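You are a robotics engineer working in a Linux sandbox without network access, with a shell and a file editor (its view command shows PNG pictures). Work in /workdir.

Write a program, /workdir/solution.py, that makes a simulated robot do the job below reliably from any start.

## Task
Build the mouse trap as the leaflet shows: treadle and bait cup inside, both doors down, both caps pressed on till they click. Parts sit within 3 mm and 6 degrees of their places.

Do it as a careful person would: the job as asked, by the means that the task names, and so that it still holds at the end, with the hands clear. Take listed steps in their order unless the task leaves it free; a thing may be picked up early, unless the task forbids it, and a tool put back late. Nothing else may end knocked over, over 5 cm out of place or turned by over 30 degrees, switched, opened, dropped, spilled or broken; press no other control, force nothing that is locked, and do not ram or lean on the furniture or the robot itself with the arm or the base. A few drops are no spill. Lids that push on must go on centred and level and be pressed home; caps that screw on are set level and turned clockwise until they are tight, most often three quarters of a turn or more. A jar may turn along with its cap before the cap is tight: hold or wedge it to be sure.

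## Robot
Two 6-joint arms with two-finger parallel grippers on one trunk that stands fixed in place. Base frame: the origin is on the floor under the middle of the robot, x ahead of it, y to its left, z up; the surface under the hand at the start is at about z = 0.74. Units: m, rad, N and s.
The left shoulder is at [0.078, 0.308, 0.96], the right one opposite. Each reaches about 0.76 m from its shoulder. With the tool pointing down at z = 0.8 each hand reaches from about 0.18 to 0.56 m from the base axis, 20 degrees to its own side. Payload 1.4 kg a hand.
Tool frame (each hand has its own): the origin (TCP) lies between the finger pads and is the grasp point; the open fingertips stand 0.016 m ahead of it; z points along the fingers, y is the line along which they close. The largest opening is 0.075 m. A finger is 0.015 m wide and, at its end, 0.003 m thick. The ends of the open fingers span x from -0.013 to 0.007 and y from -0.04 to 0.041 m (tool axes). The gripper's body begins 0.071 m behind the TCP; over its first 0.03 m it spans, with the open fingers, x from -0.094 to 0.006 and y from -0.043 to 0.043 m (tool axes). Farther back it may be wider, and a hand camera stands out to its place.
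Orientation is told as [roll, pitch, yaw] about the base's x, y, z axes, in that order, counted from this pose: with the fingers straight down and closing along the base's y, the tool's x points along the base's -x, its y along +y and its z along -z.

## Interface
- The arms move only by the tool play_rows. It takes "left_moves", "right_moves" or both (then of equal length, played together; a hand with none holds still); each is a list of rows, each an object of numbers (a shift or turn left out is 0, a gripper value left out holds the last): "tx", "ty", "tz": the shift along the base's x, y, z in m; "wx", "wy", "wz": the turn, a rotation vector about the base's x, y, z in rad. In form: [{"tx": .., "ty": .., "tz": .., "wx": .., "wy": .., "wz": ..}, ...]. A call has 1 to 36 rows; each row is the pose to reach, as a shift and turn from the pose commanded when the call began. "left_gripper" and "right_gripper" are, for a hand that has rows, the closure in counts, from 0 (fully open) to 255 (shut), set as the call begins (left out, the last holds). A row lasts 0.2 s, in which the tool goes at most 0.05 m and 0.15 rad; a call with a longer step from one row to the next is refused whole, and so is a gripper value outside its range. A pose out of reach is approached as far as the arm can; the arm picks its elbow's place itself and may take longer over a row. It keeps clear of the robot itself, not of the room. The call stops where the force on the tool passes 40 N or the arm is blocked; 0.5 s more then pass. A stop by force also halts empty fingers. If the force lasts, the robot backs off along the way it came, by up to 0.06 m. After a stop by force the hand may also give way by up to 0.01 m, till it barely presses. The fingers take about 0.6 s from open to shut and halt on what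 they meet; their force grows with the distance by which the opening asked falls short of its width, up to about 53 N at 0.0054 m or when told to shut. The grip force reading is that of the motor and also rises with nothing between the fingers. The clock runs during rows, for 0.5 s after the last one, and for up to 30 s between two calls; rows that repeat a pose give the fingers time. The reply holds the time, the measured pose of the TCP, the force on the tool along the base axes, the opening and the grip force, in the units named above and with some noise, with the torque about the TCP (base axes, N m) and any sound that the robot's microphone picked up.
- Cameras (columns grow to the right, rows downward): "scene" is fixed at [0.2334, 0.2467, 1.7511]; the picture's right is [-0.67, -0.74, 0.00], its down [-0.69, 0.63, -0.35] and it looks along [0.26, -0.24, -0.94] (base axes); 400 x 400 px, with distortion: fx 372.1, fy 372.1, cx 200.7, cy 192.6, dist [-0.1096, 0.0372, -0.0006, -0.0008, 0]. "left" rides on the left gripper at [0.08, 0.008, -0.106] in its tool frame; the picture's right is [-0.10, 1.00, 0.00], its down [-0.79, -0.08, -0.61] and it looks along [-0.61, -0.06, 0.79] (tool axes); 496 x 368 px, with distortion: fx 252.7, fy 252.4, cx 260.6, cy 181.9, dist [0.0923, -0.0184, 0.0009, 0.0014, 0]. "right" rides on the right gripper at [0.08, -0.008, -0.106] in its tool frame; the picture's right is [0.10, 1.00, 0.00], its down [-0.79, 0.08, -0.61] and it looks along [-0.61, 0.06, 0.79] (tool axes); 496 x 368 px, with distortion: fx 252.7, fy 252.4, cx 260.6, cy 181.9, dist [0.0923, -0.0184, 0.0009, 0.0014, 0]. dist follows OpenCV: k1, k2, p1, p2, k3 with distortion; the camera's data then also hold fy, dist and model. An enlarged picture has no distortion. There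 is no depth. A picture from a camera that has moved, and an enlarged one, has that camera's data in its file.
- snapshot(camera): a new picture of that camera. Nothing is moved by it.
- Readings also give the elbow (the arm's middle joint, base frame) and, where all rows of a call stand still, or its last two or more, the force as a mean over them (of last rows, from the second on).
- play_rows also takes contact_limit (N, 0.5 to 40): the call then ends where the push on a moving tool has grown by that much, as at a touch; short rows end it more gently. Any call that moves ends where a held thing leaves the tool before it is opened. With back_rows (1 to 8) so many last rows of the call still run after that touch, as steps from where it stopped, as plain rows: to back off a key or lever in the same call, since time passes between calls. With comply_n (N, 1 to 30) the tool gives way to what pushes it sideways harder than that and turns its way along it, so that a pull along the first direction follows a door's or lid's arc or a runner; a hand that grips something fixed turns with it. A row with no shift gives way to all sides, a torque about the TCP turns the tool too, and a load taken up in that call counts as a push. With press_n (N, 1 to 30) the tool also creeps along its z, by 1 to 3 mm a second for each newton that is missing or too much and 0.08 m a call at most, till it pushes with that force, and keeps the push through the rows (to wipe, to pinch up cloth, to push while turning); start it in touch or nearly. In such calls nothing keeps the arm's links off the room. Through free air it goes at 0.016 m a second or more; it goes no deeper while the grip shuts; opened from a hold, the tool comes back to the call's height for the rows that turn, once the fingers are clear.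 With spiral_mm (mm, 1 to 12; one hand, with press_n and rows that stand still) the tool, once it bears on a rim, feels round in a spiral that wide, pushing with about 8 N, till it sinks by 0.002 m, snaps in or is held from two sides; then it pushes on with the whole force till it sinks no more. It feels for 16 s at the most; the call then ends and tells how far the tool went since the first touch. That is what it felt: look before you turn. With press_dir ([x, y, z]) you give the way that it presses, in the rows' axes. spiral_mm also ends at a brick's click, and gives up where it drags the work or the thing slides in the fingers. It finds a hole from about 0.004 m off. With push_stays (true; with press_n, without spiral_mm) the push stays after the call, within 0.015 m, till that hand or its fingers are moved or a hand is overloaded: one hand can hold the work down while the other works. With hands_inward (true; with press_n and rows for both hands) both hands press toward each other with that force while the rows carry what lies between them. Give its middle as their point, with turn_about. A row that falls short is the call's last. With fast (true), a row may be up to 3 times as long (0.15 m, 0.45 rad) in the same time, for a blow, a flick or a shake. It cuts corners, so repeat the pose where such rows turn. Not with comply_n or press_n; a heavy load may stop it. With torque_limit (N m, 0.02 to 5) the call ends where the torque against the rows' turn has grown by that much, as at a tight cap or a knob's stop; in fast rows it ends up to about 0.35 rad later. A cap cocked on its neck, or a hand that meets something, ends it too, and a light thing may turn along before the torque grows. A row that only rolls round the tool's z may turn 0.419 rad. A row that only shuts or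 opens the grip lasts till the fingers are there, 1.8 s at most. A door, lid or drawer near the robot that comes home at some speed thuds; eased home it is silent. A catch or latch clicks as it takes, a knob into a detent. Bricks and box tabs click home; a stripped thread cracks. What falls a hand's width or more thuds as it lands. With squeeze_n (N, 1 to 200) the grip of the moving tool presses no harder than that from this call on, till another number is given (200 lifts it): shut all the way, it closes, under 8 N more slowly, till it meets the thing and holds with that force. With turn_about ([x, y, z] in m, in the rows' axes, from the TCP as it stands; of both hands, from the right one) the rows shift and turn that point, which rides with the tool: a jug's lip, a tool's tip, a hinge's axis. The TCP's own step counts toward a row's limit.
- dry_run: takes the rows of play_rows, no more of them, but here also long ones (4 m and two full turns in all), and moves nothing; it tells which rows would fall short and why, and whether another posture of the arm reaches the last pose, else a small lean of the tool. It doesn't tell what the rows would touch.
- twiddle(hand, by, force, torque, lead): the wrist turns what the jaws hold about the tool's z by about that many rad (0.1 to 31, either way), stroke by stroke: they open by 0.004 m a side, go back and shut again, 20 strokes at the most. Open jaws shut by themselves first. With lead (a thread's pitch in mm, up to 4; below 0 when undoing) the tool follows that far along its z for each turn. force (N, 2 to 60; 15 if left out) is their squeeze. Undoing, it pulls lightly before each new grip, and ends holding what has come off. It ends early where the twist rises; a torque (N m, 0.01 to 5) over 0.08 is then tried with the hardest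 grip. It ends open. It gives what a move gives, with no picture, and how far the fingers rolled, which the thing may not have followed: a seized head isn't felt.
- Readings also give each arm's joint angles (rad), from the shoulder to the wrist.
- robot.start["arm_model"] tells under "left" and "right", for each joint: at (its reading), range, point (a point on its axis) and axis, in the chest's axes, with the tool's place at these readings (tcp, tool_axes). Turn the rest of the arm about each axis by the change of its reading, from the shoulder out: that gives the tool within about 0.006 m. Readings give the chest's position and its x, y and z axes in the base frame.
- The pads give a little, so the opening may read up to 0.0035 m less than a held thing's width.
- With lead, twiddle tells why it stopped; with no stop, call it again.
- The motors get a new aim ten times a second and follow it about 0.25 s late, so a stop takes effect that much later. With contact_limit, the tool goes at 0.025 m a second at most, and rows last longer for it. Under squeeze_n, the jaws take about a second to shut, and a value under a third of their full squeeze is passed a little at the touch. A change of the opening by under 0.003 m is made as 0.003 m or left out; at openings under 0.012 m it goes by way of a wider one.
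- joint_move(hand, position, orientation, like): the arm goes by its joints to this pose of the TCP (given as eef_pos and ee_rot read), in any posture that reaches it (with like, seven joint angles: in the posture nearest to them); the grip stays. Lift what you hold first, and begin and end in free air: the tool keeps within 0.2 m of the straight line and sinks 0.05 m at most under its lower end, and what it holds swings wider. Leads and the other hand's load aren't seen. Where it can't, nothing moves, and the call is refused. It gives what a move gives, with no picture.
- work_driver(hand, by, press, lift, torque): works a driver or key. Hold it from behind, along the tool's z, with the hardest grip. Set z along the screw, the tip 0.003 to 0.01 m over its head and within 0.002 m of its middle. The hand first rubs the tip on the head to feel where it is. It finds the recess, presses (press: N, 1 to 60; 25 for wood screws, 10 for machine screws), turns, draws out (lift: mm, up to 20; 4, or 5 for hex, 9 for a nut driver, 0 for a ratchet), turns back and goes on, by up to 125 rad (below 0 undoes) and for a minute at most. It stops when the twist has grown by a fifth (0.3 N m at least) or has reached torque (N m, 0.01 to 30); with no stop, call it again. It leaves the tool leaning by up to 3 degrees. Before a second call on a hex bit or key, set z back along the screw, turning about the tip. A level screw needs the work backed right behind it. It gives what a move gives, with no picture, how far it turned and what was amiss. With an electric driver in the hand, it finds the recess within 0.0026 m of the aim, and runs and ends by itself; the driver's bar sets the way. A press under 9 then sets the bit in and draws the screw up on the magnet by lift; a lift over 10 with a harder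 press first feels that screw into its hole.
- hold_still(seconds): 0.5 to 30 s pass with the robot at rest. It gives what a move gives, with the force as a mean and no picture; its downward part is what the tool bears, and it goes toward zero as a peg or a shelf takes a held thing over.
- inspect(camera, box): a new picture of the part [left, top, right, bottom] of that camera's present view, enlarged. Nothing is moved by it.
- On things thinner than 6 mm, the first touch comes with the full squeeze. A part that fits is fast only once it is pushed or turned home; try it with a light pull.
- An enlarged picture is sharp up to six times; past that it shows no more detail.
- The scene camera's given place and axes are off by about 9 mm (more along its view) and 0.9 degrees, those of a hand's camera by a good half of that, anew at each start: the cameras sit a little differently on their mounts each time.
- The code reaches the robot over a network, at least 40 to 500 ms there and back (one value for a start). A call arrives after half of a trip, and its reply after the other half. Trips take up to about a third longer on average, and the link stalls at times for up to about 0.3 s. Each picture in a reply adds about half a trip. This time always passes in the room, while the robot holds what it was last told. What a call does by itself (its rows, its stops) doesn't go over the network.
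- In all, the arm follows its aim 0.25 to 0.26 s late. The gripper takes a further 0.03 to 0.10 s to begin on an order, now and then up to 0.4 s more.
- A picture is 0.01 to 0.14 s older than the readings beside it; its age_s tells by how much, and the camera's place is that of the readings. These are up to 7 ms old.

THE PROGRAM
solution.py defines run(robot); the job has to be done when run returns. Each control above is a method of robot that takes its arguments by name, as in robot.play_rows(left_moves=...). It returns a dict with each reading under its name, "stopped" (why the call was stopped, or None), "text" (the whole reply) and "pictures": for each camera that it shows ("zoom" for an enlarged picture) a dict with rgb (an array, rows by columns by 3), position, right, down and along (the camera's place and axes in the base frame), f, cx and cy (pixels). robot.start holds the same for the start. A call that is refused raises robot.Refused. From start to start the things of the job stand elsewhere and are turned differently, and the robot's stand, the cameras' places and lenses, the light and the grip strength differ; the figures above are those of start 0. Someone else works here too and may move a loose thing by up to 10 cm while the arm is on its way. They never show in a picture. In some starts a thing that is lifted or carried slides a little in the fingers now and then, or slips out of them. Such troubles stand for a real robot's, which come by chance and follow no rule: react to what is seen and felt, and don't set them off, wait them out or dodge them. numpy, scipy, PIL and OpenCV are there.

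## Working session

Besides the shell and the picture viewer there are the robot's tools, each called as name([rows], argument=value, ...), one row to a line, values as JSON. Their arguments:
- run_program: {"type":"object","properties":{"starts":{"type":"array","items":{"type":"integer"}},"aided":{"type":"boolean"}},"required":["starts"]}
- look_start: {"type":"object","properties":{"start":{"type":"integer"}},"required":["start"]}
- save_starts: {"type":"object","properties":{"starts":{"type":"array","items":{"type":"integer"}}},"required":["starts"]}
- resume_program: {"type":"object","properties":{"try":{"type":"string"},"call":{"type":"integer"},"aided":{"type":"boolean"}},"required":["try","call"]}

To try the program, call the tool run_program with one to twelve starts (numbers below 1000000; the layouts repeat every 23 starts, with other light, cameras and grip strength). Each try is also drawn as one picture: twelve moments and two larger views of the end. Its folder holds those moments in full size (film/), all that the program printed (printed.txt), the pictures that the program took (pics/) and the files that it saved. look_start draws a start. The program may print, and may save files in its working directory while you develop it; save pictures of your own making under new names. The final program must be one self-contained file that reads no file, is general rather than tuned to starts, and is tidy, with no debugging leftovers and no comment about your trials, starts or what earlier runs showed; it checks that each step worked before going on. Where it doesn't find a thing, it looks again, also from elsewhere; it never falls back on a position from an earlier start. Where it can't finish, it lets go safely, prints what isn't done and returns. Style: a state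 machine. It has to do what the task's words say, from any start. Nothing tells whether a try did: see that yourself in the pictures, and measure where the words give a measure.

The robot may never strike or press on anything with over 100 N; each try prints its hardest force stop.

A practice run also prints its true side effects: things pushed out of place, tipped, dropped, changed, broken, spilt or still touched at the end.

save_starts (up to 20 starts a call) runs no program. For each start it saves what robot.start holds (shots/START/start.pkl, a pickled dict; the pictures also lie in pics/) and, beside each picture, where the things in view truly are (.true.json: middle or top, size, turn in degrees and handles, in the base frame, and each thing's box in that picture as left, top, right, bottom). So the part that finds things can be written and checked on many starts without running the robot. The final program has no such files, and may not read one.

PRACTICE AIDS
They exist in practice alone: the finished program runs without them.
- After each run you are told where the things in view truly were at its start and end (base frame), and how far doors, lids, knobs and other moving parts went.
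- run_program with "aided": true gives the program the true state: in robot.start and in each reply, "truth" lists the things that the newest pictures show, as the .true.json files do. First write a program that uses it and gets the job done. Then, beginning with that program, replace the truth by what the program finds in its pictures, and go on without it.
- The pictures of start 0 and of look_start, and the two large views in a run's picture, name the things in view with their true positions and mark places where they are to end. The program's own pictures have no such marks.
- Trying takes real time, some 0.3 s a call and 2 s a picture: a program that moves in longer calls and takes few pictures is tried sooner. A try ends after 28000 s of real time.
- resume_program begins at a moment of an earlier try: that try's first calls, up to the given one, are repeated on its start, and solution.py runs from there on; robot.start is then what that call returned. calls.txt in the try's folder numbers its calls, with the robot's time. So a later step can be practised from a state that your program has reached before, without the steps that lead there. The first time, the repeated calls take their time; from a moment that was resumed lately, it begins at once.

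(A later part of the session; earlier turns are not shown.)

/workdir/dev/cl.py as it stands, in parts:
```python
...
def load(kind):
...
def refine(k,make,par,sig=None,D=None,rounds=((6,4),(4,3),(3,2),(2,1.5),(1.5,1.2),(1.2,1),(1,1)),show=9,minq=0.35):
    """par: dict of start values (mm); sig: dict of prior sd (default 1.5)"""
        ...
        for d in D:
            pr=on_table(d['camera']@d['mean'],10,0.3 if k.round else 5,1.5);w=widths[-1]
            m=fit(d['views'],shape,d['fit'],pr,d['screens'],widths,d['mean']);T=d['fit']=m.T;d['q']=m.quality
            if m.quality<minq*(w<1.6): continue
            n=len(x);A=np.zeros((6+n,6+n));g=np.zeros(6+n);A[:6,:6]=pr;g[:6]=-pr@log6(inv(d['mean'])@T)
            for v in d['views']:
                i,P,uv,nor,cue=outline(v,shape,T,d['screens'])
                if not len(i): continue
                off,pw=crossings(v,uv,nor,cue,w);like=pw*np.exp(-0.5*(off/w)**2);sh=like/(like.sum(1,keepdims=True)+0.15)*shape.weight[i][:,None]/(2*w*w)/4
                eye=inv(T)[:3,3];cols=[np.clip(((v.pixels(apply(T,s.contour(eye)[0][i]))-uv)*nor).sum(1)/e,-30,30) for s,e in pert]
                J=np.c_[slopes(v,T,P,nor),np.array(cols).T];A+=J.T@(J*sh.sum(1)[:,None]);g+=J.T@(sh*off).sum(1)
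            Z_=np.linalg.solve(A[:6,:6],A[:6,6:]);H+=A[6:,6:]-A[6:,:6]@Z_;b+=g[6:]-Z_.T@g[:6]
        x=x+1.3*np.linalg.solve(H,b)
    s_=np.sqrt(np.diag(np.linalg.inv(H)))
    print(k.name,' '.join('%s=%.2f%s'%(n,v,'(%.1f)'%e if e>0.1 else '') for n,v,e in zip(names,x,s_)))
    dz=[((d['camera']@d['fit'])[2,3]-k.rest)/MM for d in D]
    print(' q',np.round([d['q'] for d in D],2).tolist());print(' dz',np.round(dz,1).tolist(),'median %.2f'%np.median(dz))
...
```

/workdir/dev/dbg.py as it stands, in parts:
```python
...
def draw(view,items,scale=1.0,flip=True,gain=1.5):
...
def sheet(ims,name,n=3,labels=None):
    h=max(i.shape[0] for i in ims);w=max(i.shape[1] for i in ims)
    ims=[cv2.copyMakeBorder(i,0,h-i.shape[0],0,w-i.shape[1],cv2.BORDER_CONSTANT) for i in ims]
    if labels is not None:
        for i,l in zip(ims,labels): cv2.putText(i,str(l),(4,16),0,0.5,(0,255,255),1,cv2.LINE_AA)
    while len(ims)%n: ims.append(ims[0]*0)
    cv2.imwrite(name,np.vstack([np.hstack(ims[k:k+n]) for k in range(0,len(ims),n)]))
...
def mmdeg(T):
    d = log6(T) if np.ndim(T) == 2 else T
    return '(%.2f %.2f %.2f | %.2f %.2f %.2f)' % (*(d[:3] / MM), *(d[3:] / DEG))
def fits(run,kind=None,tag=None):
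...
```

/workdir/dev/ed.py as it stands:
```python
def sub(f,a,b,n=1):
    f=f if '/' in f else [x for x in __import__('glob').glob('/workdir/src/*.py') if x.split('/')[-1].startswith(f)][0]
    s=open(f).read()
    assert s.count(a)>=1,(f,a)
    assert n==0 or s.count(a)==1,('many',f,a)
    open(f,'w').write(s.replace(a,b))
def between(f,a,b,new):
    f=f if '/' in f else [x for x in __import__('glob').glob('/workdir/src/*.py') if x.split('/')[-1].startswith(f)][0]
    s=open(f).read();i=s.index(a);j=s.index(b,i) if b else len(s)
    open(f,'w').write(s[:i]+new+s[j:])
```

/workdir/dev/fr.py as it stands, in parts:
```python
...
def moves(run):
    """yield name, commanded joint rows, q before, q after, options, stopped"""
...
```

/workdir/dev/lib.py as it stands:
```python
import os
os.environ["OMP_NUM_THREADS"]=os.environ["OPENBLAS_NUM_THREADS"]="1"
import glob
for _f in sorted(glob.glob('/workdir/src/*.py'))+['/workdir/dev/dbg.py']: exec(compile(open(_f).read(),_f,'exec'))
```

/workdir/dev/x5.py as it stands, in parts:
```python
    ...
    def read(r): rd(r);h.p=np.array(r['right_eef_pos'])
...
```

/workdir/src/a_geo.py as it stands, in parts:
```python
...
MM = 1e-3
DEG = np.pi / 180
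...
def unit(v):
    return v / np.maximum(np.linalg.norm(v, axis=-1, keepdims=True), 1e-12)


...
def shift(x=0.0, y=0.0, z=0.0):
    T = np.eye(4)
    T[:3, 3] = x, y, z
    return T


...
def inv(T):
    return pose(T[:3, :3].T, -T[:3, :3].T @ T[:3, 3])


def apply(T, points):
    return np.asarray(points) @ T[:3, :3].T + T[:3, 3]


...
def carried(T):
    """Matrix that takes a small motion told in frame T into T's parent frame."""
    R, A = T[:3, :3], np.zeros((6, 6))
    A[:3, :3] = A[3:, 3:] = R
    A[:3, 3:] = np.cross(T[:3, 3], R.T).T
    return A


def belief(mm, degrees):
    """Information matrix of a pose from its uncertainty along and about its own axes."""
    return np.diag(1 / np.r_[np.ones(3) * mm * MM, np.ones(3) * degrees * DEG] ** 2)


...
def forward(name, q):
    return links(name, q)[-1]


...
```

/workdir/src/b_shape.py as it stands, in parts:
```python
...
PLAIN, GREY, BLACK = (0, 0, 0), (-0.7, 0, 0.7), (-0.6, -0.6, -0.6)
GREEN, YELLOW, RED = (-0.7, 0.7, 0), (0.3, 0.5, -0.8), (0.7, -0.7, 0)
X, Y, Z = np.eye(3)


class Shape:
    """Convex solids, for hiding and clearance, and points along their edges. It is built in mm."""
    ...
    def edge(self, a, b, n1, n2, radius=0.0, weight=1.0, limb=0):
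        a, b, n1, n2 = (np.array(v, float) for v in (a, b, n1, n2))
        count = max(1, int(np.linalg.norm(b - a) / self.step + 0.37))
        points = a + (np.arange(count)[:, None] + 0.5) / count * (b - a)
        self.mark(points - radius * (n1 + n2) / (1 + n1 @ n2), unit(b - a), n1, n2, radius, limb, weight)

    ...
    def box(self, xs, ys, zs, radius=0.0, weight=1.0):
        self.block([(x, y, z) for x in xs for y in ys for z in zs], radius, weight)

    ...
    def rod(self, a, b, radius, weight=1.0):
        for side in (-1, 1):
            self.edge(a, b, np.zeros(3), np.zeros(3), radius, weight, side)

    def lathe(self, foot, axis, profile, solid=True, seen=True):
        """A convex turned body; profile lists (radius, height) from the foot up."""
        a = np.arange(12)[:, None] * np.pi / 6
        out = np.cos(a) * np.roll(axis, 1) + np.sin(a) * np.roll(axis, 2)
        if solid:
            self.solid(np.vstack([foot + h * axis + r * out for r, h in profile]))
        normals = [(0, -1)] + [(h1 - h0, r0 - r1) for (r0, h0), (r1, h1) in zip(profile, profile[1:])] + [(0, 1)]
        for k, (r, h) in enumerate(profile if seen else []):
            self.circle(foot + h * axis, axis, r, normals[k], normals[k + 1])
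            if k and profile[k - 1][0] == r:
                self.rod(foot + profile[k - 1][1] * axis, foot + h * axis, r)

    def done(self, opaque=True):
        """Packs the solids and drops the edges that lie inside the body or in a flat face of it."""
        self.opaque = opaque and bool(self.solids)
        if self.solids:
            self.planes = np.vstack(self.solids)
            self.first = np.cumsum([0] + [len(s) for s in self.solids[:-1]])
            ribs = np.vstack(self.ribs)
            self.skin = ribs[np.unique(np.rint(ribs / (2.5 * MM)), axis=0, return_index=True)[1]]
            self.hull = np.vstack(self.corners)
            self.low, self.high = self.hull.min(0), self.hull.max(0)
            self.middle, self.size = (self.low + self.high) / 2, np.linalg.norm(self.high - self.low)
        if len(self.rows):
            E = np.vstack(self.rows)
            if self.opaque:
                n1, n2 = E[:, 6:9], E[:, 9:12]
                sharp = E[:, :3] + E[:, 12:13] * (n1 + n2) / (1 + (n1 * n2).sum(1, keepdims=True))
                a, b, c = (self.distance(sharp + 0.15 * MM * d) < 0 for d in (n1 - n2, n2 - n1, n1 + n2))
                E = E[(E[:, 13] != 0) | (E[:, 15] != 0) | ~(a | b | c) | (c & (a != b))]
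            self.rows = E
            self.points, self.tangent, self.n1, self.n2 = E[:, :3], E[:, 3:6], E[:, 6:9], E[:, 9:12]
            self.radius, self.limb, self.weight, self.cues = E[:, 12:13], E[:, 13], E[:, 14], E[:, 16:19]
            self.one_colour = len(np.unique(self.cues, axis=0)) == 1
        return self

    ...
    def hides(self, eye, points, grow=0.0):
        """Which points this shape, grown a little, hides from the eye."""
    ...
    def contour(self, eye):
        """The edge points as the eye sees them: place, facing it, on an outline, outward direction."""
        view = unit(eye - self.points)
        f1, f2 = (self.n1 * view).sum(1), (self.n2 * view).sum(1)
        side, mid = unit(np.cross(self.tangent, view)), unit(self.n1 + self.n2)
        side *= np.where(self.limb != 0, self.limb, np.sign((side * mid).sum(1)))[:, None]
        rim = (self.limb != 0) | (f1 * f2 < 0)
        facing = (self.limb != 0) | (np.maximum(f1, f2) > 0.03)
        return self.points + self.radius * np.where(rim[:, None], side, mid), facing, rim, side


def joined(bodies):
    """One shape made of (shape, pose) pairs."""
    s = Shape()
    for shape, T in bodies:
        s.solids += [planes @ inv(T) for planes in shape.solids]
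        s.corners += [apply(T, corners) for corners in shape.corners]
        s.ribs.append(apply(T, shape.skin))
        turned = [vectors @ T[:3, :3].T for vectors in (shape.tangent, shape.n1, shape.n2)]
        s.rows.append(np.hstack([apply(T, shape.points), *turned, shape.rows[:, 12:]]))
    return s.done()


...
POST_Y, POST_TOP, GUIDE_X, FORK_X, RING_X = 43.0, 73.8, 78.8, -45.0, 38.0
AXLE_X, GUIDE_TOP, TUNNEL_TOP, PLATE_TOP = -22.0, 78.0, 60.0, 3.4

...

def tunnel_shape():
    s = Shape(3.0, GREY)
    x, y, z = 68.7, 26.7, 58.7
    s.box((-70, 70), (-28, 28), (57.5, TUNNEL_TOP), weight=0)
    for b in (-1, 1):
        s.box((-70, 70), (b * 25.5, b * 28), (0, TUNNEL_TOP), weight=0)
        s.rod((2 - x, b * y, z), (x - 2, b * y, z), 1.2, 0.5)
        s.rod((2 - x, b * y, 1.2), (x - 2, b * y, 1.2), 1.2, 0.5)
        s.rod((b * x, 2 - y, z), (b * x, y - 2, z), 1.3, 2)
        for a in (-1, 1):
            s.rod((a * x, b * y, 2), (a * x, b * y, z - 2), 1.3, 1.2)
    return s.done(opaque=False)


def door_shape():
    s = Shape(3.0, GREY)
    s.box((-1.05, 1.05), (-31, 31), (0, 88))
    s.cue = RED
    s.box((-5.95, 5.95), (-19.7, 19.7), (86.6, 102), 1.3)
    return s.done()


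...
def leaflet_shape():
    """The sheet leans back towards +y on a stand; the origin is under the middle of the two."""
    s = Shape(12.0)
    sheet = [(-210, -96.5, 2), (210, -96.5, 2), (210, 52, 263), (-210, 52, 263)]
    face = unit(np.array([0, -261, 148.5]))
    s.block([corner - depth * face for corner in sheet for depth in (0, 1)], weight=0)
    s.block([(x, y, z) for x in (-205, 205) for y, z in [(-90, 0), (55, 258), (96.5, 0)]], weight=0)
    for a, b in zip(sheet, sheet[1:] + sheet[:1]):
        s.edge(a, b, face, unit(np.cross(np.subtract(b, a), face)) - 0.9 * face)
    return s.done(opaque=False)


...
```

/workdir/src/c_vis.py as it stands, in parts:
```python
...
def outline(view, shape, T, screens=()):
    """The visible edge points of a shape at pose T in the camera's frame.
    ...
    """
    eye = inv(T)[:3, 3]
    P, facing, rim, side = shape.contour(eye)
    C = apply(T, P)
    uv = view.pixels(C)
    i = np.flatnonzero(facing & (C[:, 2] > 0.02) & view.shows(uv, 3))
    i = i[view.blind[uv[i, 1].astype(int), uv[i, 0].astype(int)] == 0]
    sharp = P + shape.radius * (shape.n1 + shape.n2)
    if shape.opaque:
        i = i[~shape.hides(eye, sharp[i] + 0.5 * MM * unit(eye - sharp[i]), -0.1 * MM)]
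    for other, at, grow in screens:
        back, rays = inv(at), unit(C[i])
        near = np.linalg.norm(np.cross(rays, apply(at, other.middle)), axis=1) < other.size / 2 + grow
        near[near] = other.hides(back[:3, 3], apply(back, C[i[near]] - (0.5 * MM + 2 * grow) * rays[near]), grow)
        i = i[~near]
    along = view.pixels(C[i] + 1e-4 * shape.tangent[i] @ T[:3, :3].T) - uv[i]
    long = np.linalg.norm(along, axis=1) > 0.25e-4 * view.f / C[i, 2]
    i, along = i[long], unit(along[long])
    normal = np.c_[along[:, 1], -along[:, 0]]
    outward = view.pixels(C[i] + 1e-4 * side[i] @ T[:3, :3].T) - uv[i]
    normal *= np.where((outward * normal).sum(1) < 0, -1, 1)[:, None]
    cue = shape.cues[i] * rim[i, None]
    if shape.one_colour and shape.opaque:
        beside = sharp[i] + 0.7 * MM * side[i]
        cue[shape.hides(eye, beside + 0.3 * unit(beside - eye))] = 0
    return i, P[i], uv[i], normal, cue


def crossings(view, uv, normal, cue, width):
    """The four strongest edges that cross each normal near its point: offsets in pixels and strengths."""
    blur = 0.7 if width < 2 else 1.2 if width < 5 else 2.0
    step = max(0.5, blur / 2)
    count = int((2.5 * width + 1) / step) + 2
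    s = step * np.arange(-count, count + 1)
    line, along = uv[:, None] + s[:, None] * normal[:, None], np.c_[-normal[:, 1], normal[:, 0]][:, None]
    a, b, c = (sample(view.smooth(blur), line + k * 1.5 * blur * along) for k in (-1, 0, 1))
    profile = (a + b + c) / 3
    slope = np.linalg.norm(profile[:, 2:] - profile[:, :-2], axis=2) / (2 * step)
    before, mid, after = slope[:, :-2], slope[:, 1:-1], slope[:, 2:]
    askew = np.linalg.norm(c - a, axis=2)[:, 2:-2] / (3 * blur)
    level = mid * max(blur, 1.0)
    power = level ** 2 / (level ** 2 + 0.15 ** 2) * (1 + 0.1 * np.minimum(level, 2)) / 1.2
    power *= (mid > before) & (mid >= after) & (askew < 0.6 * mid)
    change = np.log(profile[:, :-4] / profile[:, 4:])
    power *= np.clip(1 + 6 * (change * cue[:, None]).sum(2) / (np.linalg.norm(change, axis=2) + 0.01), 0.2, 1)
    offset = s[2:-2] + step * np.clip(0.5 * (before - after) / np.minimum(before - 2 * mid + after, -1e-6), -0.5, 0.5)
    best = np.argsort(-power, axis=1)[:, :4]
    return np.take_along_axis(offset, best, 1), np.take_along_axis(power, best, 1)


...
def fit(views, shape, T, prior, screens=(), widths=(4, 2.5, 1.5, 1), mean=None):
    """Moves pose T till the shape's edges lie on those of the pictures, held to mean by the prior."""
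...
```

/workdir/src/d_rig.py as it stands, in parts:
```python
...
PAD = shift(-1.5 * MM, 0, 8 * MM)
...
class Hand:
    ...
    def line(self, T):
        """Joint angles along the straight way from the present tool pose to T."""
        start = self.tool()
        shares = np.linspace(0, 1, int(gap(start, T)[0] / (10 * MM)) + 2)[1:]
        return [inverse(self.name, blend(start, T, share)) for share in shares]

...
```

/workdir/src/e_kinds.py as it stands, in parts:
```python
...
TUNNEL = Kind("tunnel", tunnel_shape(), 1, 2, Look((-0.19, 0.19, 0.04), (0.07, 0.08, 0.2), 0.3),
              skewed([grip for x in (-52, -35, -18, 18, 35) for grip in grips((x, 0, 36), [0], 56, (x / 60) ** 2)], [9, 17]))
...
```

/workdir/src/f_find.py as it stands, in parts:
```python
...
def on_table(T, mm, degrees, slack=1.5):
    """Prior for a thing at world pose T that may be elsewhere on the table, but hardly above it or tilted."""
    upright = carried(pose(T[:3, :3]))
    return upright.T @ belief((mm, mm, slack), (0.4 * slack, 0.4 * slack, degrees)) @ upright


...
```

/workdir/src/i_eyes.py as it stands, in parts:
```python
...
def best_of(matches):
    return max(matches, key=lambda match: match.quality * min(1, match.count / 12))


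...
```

View /workdir/dev/o.png

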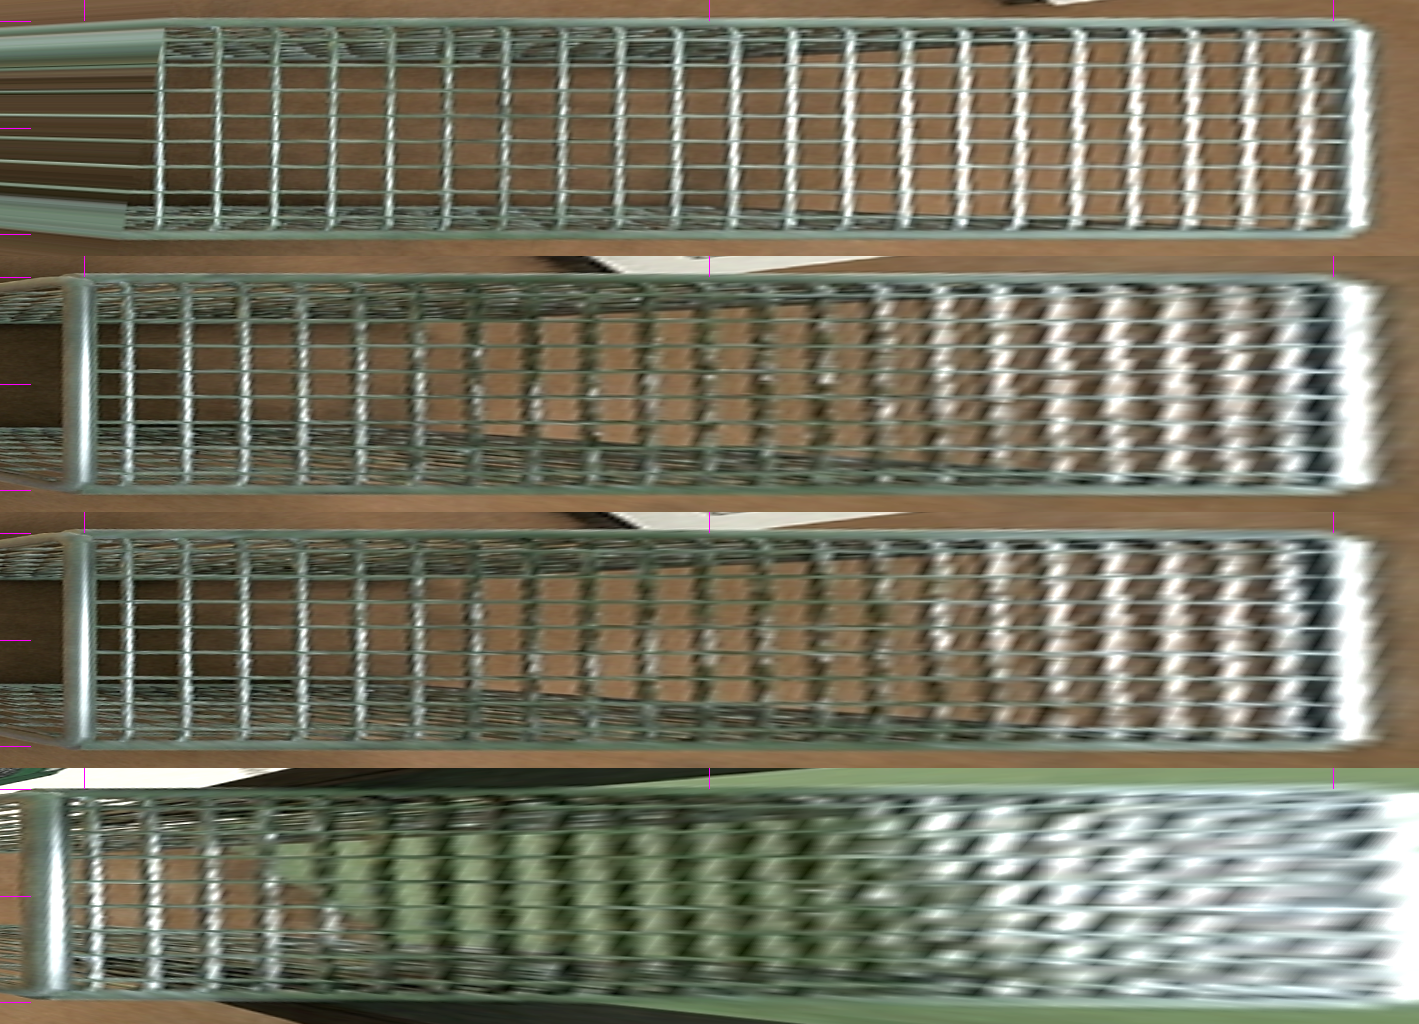

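```bash
cd /workdir && cat > /tmp/t4.py <<'E'
exec(open('/workdir/dev/cl.py').read())
D=[d for d in fits('014_start33','tunnel') if d['k'] in (123,124,125,126)]
for d in D: d['T']=d['camera']@d['T']
D2=load('tunnel');old=pickle.load(open('/tmp/tun.pkl','rb'))
for d,T in zip(D2,old): d['T']=d['camera']@T;d['views']=d['views'][:1]
def make(x=68.7,y=26.7,z=58.7,r=1.3,rr=1.2,yr=26.7,zr=58.7,yb=26.7,zb=1.2,zw=59.2,zl=59.2,rw=0.4,px=6.35,py=6.35):
    s = Shape(6.35, GREY)
    s.box((-68, 68), (-26, 26), (57.0, 57.5), weight=0)
    for b in (-1, 1):
        s.box((-68, 68), (b * 26.4, b * 27), (2, 57), weight=0)
        s.step=4
        s.rod((-66, b * yr, zr), (66, b * yr, zr), rr,0.5)
        s.rod((-66, b * yb, zb), (66, b * yb, zb), rr,0.5)
        s.step=2.5
        s.rod((b * x, -23, z), (b * x, 23, z), r,1.5)
        for a in (-1, 1):
            s.rod((a * x, b * y, 3), (a * x, b * y, 55), r,1)
    s.step=6.35
    for k in range(-10,11): s.rod((k*px,-2.5*py,zw),(k*px,2.5*py,zw),rw,0.5)
    for k in np.arange(-2.5,3): s.rod((-10*px,k*py,zl),(10*px,k*py,zl),rw,0.5)
    return s.done(opaque=True)
def first(d,shape,k):
    T=inv(d['camera'])@d['T'];pr=on_table(d['T'],3,2,2)
    return [fit(d['views'],shape,T@shift(dx*MM),pr,d['screens'],(3,2,1.5,1)) for dx in (0,-2,2)]
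par=dict(x=68.7,y=26.7,z=58.7,r=1.3,rr=1.2,yr=26.7,zr=58.7,yb=26.7,zw=59.2,zl=59.2,rw=0.4,py=6.35)
DD=D+D+[d for i,d in enumerate(D2) if i not in(14,19,27,12)]
p,DD=refine(TUNNEL,make,par,dict(py=0.1,rw=0.2),DD,((2,1.5),(1.5,1.2),(1.2,1),(1,1),(1,1)),minq=0.3)
sh=make(**p)
sheet([draw(d['view'],[(sh,d['fit'],d['screens'])],1.5,gain=1.3) for d in (D[0],D[3],D2[0],D2[1])],'/workdir/dev/o.png',2)
E
time python /tmp/t4.py
```

```text
tunnel x=68.71 y=26.75 z=58.15(0.1) r=1.00 rr=0.91 yr=26.79 zr=57.77(0.1) yb=26.68 zw=58.47(0.1) zl=58.58(0.1) rw=0.16 py=6.35
 q [0.83, 0.75, 0.76, 0.74, 0.83, 0.75, 0.76, 0.74, 0.72, 0.78, 0.75, 0.75, 0.78, 0.75, 0.79, 0.65, 0.77, 0.82, 0.81, 0.67, 0.82, 0.72, 0.8, 0.81, 0.78, 0.8, 0.69, 0.69, 0.78, 0.75, 0.74, 0.76]
 dz [-0.3, -0.5, -1.0, -0.7, -0.3, -0.5, -1.0, -0.7, -0.1, 0.1, 1.1, -0.1, 1.0, 0.6, 1.1, -1.8, -1.1, -2.6, -1.9, -1.2, -1.0, 0.7, -0.5, 1.2, -1.0, -0.5, 0.1, 0.8, 0.8, 1.8, -0.1, 0.3] median -0.25
real	0m17.162s
user	0m16.589s
sys	0m0.468s
```

View /workdir/dev/o.png

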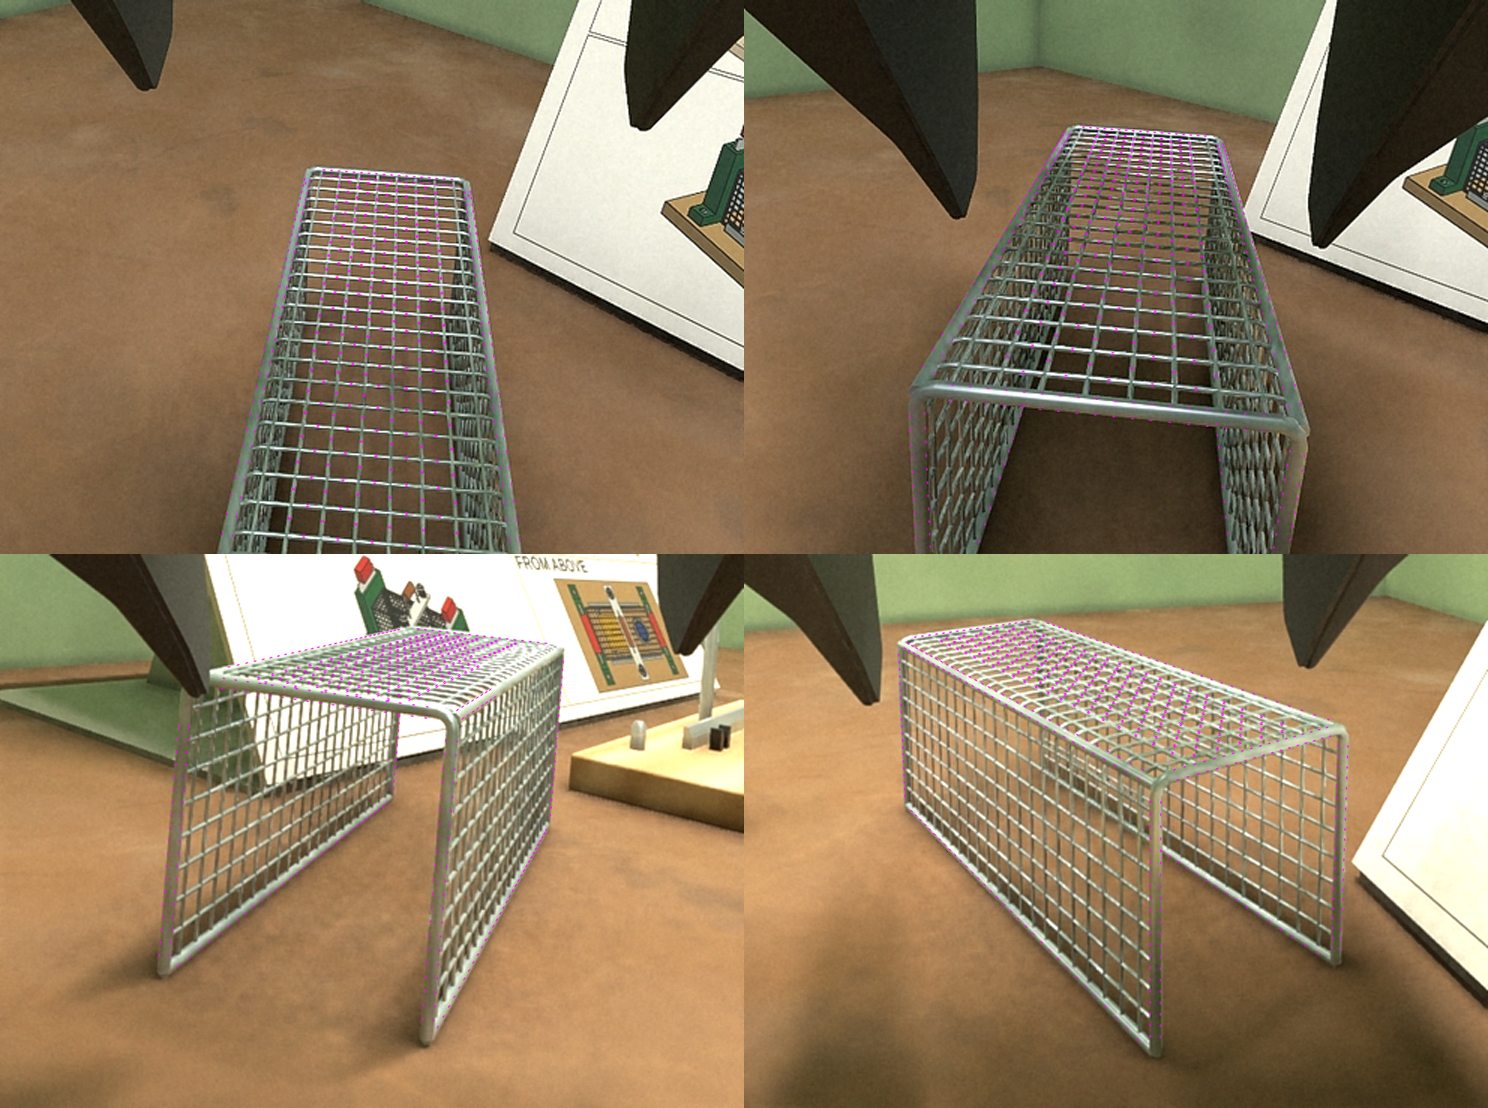

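```bash
cd /workdir && cat > /tmp/e3.py <<'E'
exec(open('/workdir/dev/ed.py').read())
sub('b_','''    def lathe(self''','''    def wire(self, a, b, across):
        """A thin wire of a mesh, seen as one line. across points to the next wire."""
        self.edge(a, b, across, np.zeros(3), 0, 0.5, WIRE)

    def lathe(self''')
sub('b_','X, Y, Z = np.eye(3)\n','X, Y, Z = np.eye(3)\nWIRE = 2\n')
sub('b_','''    def done(self, opaque=True):
        """Packs the solids and drops the edges that lie inside the body or in a flat face of it."""
        self.opaque = opaque and bool(self.solids)
''','''    def done(self, depth=0.1):
        """Packs the solids and drops the edges that lie inside the body or in a flat face of it.

        The shape hides its own edges only from that depth under its surface on.
        """
        self.depth = depth * MM
''')
sub('b_','''            if self.opaque:
                n1''','''            if self.solids and depth < 1:
                n1''')
sub('b_','''        side *= np.where(self.limb != 0, self.limb, np.sign((side * mid).sum(1)))[:, None]
        rim = (self.limb != 0) | (f1 * f2 < 0)
        facing = (self.limb != 0) | (np.maximum(f1, f2) > 0.03)
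''','''        side *= np.sign(np.where(self.limb != 0, self.limb, (side * mid).sum(1)))[:, None]
        rim = (np.abs(self.limb) == 1) | (f1 * f2 < 0)
        facing = np.where(self.limb == WIRE, np.abs((side * mid).sum(1)) > 0.33, rim | (np.maximum(f1, f2) > 0.03))
''')
sub('b_','''        s.rows.append(np.hstack([apply(T, shape.points), *turned, shape.rows[:, 12:]]))''','''        s.rows.append(np.hstack([apply(T, shape.points), *turned, shape.rows[:, 12:]])[shape.limb != WIRE])''')
sub('b_','''- 0.9 * face)
    return s.done(opaque=False)''','''- 0.9 * face)
    return s.done(depth=100)''')
between('b_','def tunnel_shape','def door_shape','''def tunnel_shape():
    s = Shape(3.0, GREY)
    x, y, z, r, pitch = 68.7, 26.7, 58.7, 1.2, 6.35
    s.box((-70, 70), (-28, 28), (57.3, TUNNEL_TOP), weight=0)
    for b in (-1, 1):
        s.box((-70, 70), (b * 25.3, b * 28), (0, TUNNEL_TOP), weight=0)
        s.rod((3 - x, b * y, z), (x - 3, b * y, z), r, 0.5)
        s.rod((3 - x, b * y, r), (x - 3, b * y, r), r, 0.5)
        s.rod((b * x, 3 - y, z), (b * x, y - 3, z), r, 2)
        for a in (-1, 1):
            s.rod((a * x, b * y, 3), (a * x, b * y, z - 3), r, 1.2)
    s.step = pitch
    for k in np.arange(-10, 11):
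        s.wire((k * pitch, -2.5 * pitch, z), (k * pitch, 2.5 * pitch, z), X)
    for k in np.arange(-2.5, 3):
        s.wire((-10 * pitch, k * pitch, z), (10 * pitch, k * pitch, z), Y)
    return s.done(depth=1.3)


''')
sub('c_','''    if shape.opaque:
        i = i[~shape.hides(eye, sharp[i] + 0.5 * MM * unit(eye - sharp[i]), -0.1 * MM)]''','''    if shape.solids:
        i = i[~shape.hides(eye, sharp[i] + 0.5 * MM * unit(eye - sharp[i]), -shape.depth) | (shape.limb[i] == WIRE)]''')
sub('c_','if shape.one_colour and shape.opaque:','if shape.one_colour and shape.solids:')
sub('c_','cue[shape.hides(eye, beside + 0.3 * unit(beside - eye))] = 0','cue[shape.hides(eye, beside + 0.3 * unit(beside - eye), 0.1 * MM - shape.depth)] = 0')
sub('c_','''def crossings(view, uv, normal, cue, width):
    """The four strongest edges that cross each normal near its point: offsets in pixels and strengths."""''','''def crossings(view, uv, normal, cue, width, wire):
    """The four strongest edges or wires that cross each normal near its point: offsets in pixels and strengths."""''')
sub('c_','''    before, mid, after =''','''    if wire.any():
        k = np.arange(1, 2 * count)
        left, right = (profile[wire][:, k] - profile[wire][:, np.clip(k + d, 0, 2 * count)] for d in (-4, 4))
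        slope[wire] = np.sqrt(np.maximum((left * right).sum(2), 0)) / (4 * step)
    before, mid, after =''')
sub('c_','crossings(view, uv, normal, cue, width)\n','crossings(view, uv, normal, cue, width, shape.limb[i] == WIRE)\n')
sub('/workdir/dev/cl.py','crossings(v,uv,nor,cue,w)','crossings(v,uv,nor,cue,w,shape.limb[i]==WIRE)')
E
python /tmp/e3.py; grep -n opaque src/*.py; cat > /tmp/t4.py <<'E'
exec(open('/workdir/dev/cl.py').read())
D=[d for d in fits('014_start33','tunnel') if d['k'] in (123,124,125,126)]
for d in D: d['T']=d['camera']@d['T']
D2=load('tunnel');old=pickle.load(open('/tmp/tun.pkl','rb'))
for d,T in zip(D2,old): d['T']=d['camera']@T;d['views']=d['views'][:1]
def make(x=68.7,y=26.7,z=58.7,r=1.3,rr=1.2,yr=26.7,zr=58.7,yb=26.7,zb=1.2,zw=58.7,zl=58.7,px=6.35,py=6.35):
    s = Shape(3, GREY)
    s.box((-70, 70), (-28, 28), (57.3, TUNNEL_TOP), weight=0)
    for b in (-1, 1):
        s.box((-70, 70), (b * 25.3, b * 28), (0, TUNNEL_TOP), weight=0)
        s.rod((-66, b * yr, zr), (66, b * yr, zr), rr,0.5)
        s.rod((-66, b * yb, zb), (66, b * yb, zb), rr,0.5)
        s.rod((b * x, -23, z), (b * x, 23, z), r,2)
        for a in (-1, 1):
            s.rod((a * x, b * y, 3), (a * x, b * y, 55), r,1.2)
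    s.step=6.35
    for k in range(-10,11): s.wire((k*px,-2.5*py,zw),(k*px,2.5*py,zw),X)
    for k in np.arange(-2.5,3): s.wire((-10*px,k*py,zl),(10*px,k*py,zl),Y)
    return s.done(1.3)
def first(d,shape,k):
    T=inv(d['camera'])@d['T'];pr=on_table(d['T'],3,2,2)
    return [fit(d['views'],shape,T@shift(dx*MM),pr,d['screens'],(3,2,1.5,1)) for dx in (0,-2,2)]
par=dict(x=68.7,y=26.7,z=58.7,r=1.3,rr=1.2,yr=26.7,zr=58.7,yb=26.7,zw=58.7,zl=58.7,py=6.35)
DD=D+D+[d for i,d in enumerate(D2) if i not in(14,19,27,12)]
p,DD=refine(TUNNEL,make,par,dict(py=0.1),DD,((2,1.5),(1.5,1.2),(1.2,1),(1,1),(1,1)),minq=0.3)
sh=make(**p)
for d in D: print(mmdeg(d['camera']@d['fit']))
E
time python /tmp/t4.py
```

```text
tunnel x=68.82 y=26.71 z=58.19(0.1) r=1.01 rr=0.93 yr=26.66 zr=57.90(0.1) yb=26.65 zw=58.50(0.1) zl=58.64(0.1) py=6.34
 q [0.94, 0.78, 0.78, 0.77, 0.94, 0.78, 0.78, 0.77, 0.78, 0.78, 0.86, 0.74, 0.86, 0.74, 0.83, 0.75, 0.78, 0.85, 0.84, 0.75, 0.86, 0.77, 0.82, 0.86, 0.83, 0.81, 0.71, 0.73, 0.85, 0.8, 0.69, 0.8]
 dz [0.5, -0.4, -0.7, -0.6, 0.5, -0.4, -0.7, -0.6, -0.1, -0.1, -0.1, -0.5, 0.4, 0.7, 1.4, -1.5, -1.0, -2.9, -2.3, -1.0, -1.2, 0.1, -0.1, 0.5, -1.0, -0.4, 0.0, 1.8, 0.1, 1.6, -0.2, -0.1] median -0.19
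(590.21 -70.19 740.48 | -0.14 0.22 -6.62)
(596.87 -70.59 739.60 | -0.11 0.22 -6.46)
(597.26 -71.14 739.30 | -0.12 0.13 -6.50)
(597.09 -70.85 739.42 | -0.11 0.29 -6.51)
real	0m13.698s
user	0m13.268s
sys	0m0.420s
```

```bash
cd /workdir && cat > /tmp/e4.py <<'E'
exec(open('/workdir/dev/ed.py').read())
sub('b_','x, y, z, r, pitch = 68.7, 26.7, 58.7, 1.2, 6.35','x, y, z, r, pitch = 68.8, 26.7, 58.3, 1.1, MESH')
sub('b_','''(3 - x, b * y, z), (x - 3, b * y, z), r, 0.5)''','''(3 - x, b * y, z - 0.3), (x - 3, b * y, z - 0.3), r, 0.5)''')
sub('b_','-2.5 * pitch, z), (k * pitch, 2.5 * pitch, z), X)','-2.5 * pitch, 58.55), (k * pitch, 2.5 * pitch, 58.55), X)')
sub('b_','k * pitch, z), (10 * pitch, k * pitch, z), Y)','k * pitch, 58.55), (10 * pitch, k * pitch, 58.55), Y)')
sub('b_','(57.3, TUNNEL_TOP)','(56.8, TUNNEL_TOP)')
sub('b_','x, y, z, r, pitch = 68.8, 26.7, 58.3, 1.1, MESH','x, y, z, r = 68.8, 26.7, 58.3, 1.1')
sub('b_','* pitch','* MESH',0)
sub('b_','s.step = pitch','s.step = MESH')
sub('b_','AXLE_X, GUIDE_TOP, TUNNEL_TOP, PLATE_TOP = -22.0, 78.0, 60.0, 3.4','AXLE_X, GUIDE_TOP, TUNNEL_TOP, MESH, PLATE_TOP = -22.0, 78.0, 60.0, 6.35, 3.4')
E
python /tmp/e4.py; cat > /tmp/t5.py <<'E'
exec(open('/workdir/dev/lib.py').read())
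D=fits('014_start33','tunnel');sh=TUNNEL.shape
def parts(d,T):
    v=d['view'];i,P,uv,n,cue=outline(v,sh,T,d['screens']);off,pw=crossings(v,uv,n,cue,1,sh.limb[i]==WIRE);a=(pw*np.exp(-0.5*(off/1.2)**2)).max(1);w=sh.weight[i]
    return [ (a*w)[m].sum()/max(w[m].sum(),1e-9) for m in (w>1,(w<1)&(sh.limb[i]!=WIRE),sh.limb[i]==WIRE)]
for d in D:
    if d['k'] in(125,134,136,138,144,146,150,152,154,158,162,164): continue
    if d['tag']=='held': hold=d['mount']@d['mean'];to_pad=carried(inv(PAD)@hold);pr=to_pad.T@belief((3,0.4,1.5),(0.6,1,0.6))@to_pad
    else: pr=on_table(d['camera']@d['mean'],4,4)
    m=best_of([fit(d['views'],sh,d['mean']@shift(x*MM),pr,d['screens'],(3,2,1.5,1)) for x in (0,-2,2)])
    out=''
    for e in ((0,0),(-1,0),(1,0),(0,1),(0,-1)):
        o=fit(d['views'],sh,m.T@shift(e[0]*MESH*MM,e[1]*MESH*MM),pr,d['screens'],(1.5,1));out+=' | %.2f [%.2f %.2f %.2f]'%(o.quality,*parts(d,o.T))
    print(d['k'],d['tag'],mmdeg(inv(d['mean'])@m.T),out)
E
python /tmp/t5.py
```

```text
123 loose (-2.07 -0.56 -0.31 | -0.18 0.04 -0.21)  | 0.94 [0.94 0.91 0.95] | 0.94 [0.94 0.91 0.95] | 0.94 [0.95 0.92 0.94] | 0.75 [0.80 0.21 0.94] | 0.74 [0.80 0.18 0.94]
124 loose (2.40 0.13 -0.69 | -0.09 0.41 0.13)  | 0.75 [0.76 0.90 0.65] | 0.58 [0.43 0.86 0.57] | 0.66 [0.65 0.77 0.62] | 0.54 [0.60 0.23 0.66] | 0.53 [0.58 0.16 0.66]
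126 loose (-0.90 0.38 -0.88 | -0.04 0.42 -0.03)  | 0.74 [0.74 0.86 0.68] | 0.57 [0.42 0.84 0.59] | 0.66 [0.66 0.79 0.59] | 0.56 [0.61 0.24 0.67] | 0.56 [0.66 0.20 0.66]
127 held (-2.27 0.60 0.18 | 0.53 0.09 0.33)  | 0.72 [0.76 0.67 0.55] | 0.51 [0.53 0.57 0.41] | 0.66 [0.72 0.56 0.38] | 0.51 [0.55 0.32 0.63] | 0.51 [0.58 0.27 0.59]
129 held (-2.19 0.44 0.15 | 0.45 0.12 0.19)  | 0.77 [0.81 0.66 0.66] | 0.60 [0.53 0.73 0.58] | 0.68 [0.73 0.58 0.57] | 0.53 [0.57 0.32 0.66] | 0.52 [0.55 0.27 0.68]
130 held (-2.34 0.47 0.25 | 0.46 0.12 0.23)  | 0.74 [0.77 0.73 0.67] | 0.56 [0.49 0.73 0.62] | 0.71 [0.76 0.60 0.53] | 0.48 [0.51 0.30 0.64] | 0.52 [0.56 0.28 0.67]
132 held (-2.19 0.46 0.18 | 0.46 0.10 0.19)  | 0.77 [0.79 0.76 0.61] | 0.59 [0.55 0.69 0.55] | 0.71 [0.77 0.75 0.46] | 0.52 [0.57 0.26 0.64] | 0.52 [0.57 0.29 0.63]
140 held (-1.94 0.45 0.18 | 0.43 0.03 0.21)  | 0.76 [0.79 0.76 0.65] | 0.59 [0.50 0.78 0.57] | 0.73 [0.75 0.75 0.47] | 0.51 [0.56 0.26 0.68] | 0.55 [0.60 0.36 0.66]
142 held (-0.55 0.18 -0.22 | 0.06 0.75 -0.38)  | 0.68 [0.79 0.78 0.35] | 0.62 [0.60 0.75 0.41] | 0.64 [0.68 0.71 0.47] | 0.37 [0.47 0.25 0.42] | 0.43 [0.44 0.59 0.37]
148 held (-3.68 0.24 -0.26 | 0.23 1.68 0.06)  | 0.75 [0.78 0.72 0.56] | 0.57 [0.55 0.67 0.45] | 0.69 [0.74 0.74 0.42] | 0.48 [0.52 0.32 0.53] | 0.48 [0.53 0.24 0.59]
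156 held (-4.15 0.15 -0.29 | -0.04 2.23 0.14)  | 0.70 [0.70 0.77 0.41] | 0.54 [0.46 0.79 0.43] | 0.68 [0.69 0.76 0.26] | 0.49 [0.54 0.37 0.52] | 0.49 [0.53 0.35 0.55]
160 held (0.27 0.15 -1.11 | 0.03 1.93 -0.28)  | 0.73 [0.79 0.69 0.38] | 0.67 [0.72 0.71 0.30] | 0.70 [0.72 0.73 0.21] | 0.51 [0.58 0.33 0.34] | 0.51 [0.57 0.35 0.37]
166 held (-4.20 0.18 -0.52 | 0.39 2.00 -0.16)  | 0.71 [0.73 0.80 0.37] | 0.54 [0.51 0.78 0.41] | 0.71 [0.73 0.76 0.40] | 0.49 [0.51 0.30 0.45] | 0.46 [0.51 0.30 0.34]
168 held (-1.46 0.16 0.19 | -0.16 1.20 -0.14)  | 0.75 [0.76 0.71 0.00] | 0.59 [0.47 0.71 0.00] | 0.71 [0.70 0.70 0.00] | 0.45 [0.49 0.30 0.00] | 0.53 [0.50 0.65 0.00]
171 built (0.43 -0.21 0.39 | -0.15 0.34 0.39)  | 0.65 [0.86 0.78 0.50] | 0.63 [0.79 0.66 0.49] | 0.59 [0.49 0.80 0.48] | 0.50 [0.86 0.21 0.48] | 0.50 [0.77 0.18 0.53]
```

```bash
cd /workdir && cat > /tmp/t6.py <<'E'
exec(open('/workdir/dev/lib.py').read())
D={d['k']:d for d in fits('014_start33','tunnel')};sh=TUNNEL.shape;ims=[]
for k,box in (123,(150,90,370,230)),(132,(100,80,400,270)):
    d=D[k]
    if d['tag']=='held': hold=d['mount']@d['mean'];to_pad=carried(inv(PAD)@hold);pr=to_pad.T@belief((3,0.4,1.5),(0.6,1,0.6))@to_pad
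    else: pr=on_table(d['camera']@d['mean'],4,4)
    m=best_of([fit(d['views'],sh,d['mean']@shift(x*MM),pr,d['screens'],(3,2,1.5,1)) for x in (0,-2,2)])
    for e in (0,1):
        o=fit(d['views'],sh,m.T@shift(e*MESH*MM),pr,d['screens'],(1.5,1));print(mmdeg(inv(m.T)@o.T));s=720/(box[2]-box[0])
        ims.append(draw(d['view'],[(sh,o.T,d['screens'])],s,gain=1.3)[int(box[1]*s):int(box[3]*s),int(box[0]*s):int(box[2]*s)])
sheet(ims,'/workdir/dev/o.png',2)
E
python /tmp/t6.py
```

```text
(-0.03 -0.06 0.02 | -0.06 0.01 -0.00)
(6.13 -0.06 -0.02 | -0.06 0.14 0.00)
(-0.02 0.01 0.00 | 0.02 0.01 -0.01)
(6.86 0.05 -0.69 | -0.14 -0.19 0.20)
```

View /workdir/dev/o.png

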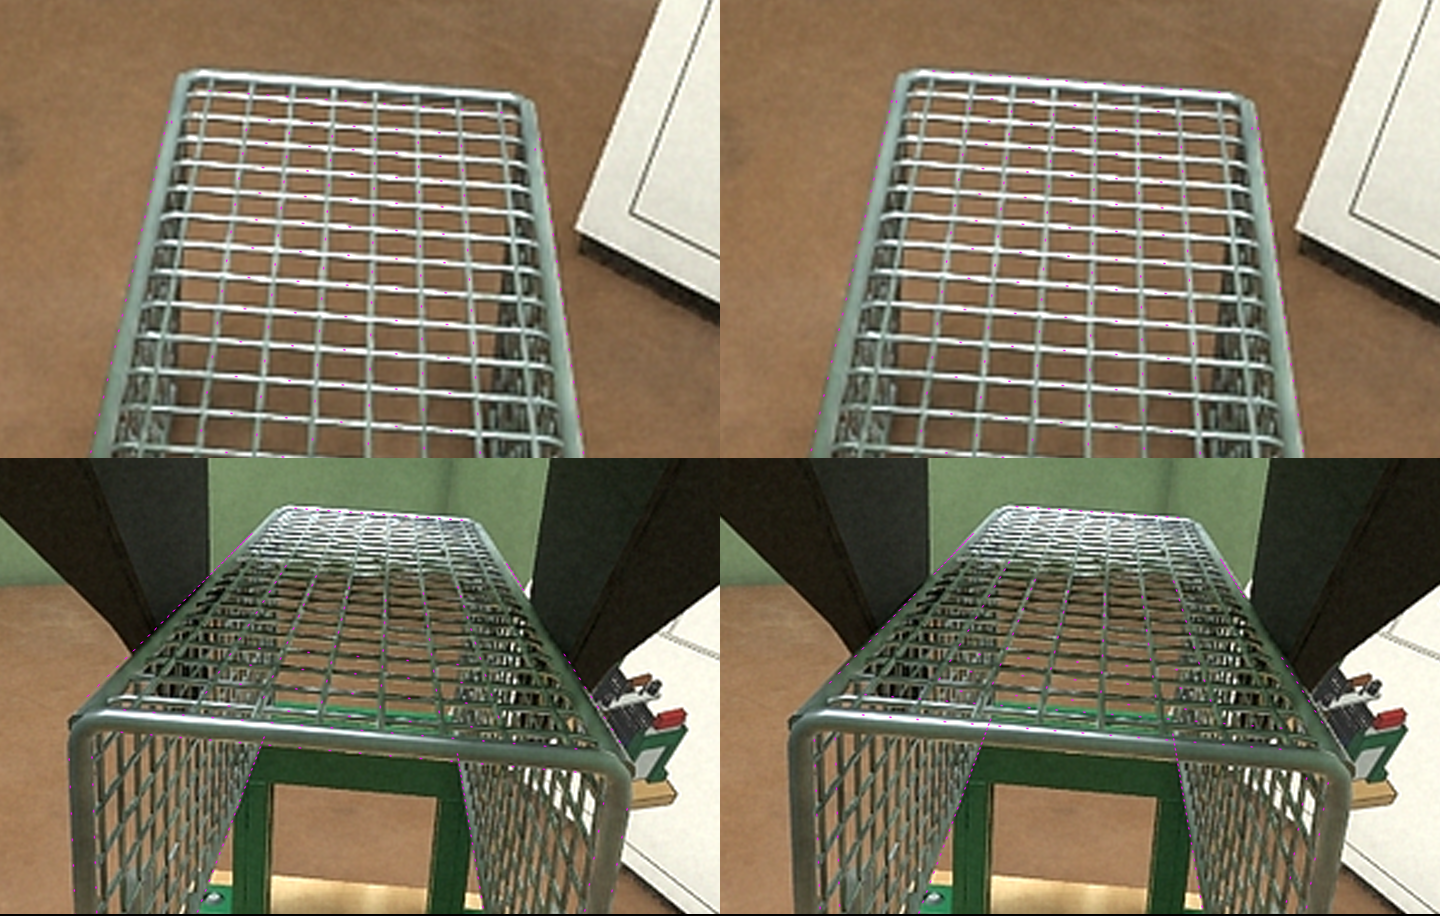

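```bash
cd /workdir && cat > /tmp/f3.py <<'E'
exec(open('/workdir/dev/fr.py').read())
np.set_printoptions(precision=1,floatmode='fixed')
last=None;acc=[]
for n,rows,q0,q1,o,st,r in moves('014_start33'):
    A,B=forward(n,rows[-1]),forward(n,q1)
    e=np.r_[(np.array(r[n+'_eef_pos'])-A[:3,3])/MM,Rotation.from_matrix(B[:3,:3]@A[:3,:3].T).as_rotvec()/DEG]
    if st: print('  stop',r['time'],n,st[60:260] if r['time']<431 else '');last=None;continue
    if o or len(rows)>14: continue
    if last is not None and (last[0]!=n or np.linalg.norm(A[:3,3]-last[1])>0.04):
        if len(acc)>1: print(last[0],'%.0f'%r['time'],last[1]*1e3,len(acc),np.mean(acc,0),np.std(acc,0)[:3])
        acc=[]
    acc.append(e);last=(n,A[:3,3])
E
python /tmp/f3.py | head -40
```

```text
  stop 181.0 right  by as much as was asked; the commanded pose now lies on the row's line, as far along as the tool got
  stop 183.0 right  by as much as was asked; the commanded pose now lies on the row's line, as far along as the tool got
right 213 [ 400.8 -191.7  810.4] 16 [-0.0 -0.1  0.3  0.1 -0.1 -0.1] [1.0 0.7 1.3]
  stop 257.9 right  by as much as was asked; the commanded pose now lies on the row's line, as far along as the tool got
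right 267 [ 457.1 -172.4  811.0] 9 [-0.1  0.0  0.1  0.2 -0.1  0.0] [0.6 0.7 0.5]
left 300 [535.8  66.8 842.1] 2 [-2.4  1.7  0.1  0.3 -0.4  0.3] [0.8 0.4 0.2]
left 314 [ 345.2 -216.9  868.5] 4 [-2.2  0.7 -1.1  0.0 -0.2  0.2] [0.4 0.5 1.0]
left 339 [643.0  94.5 841.9] 4 [-2.6  0.4 -0.0  0.0 -0.1  0.4] [0.7 0.6 0.7]
left 375 [ 488.5 -137.2  861.9] 9 [-2.1  1.4 -0.3  0.0 -0.1  0.3] [0.6 0.9 1.0]
right 409 [579.9 -68.5 819.7] 3 [ 0.3  0.4  0.7 -0.3 -0.1 -0.2] [0.9 0.6 0.2]
  stop 429.9 right d by as much as was asked; the commanded pose now lies on the row's line, as far along as the tool got
  stop 432.4 right 
  stop 434.8 right 
  stop 447.5 right 
right 469 [ 404.9 -188.2  888.6] 13 [-1.4 -1.0 -0.9 -0.3  0.4 -0.2] [0.8 0.9 0.7]
right 477 [ 405.8 -185.6  838.3] 2 [-0.4 -0.8 -0.5 -0.2  0.0 -0.0] [0.3 1.0 0.9]
  stop 522.5 right 
  stop 550.0 right 
  stop 552.9 right 
  stop 555.4 right 
  stop 578.7 right 
  stop 581.0 right 
  stop 583.4 right 
right 611 [ 344.2 -208.0  938.2] 29 [ 1.7 -0.6 -0.1 -0.3 -0.4 -0.3] [1.5 0.9 1.1]
right 620 [ 343.4 -209.2  886.5] 2 [ 2.9  0.1 -0.0 -0.1 -0.5 -0.2] [0.5 0.8 1.1]
```

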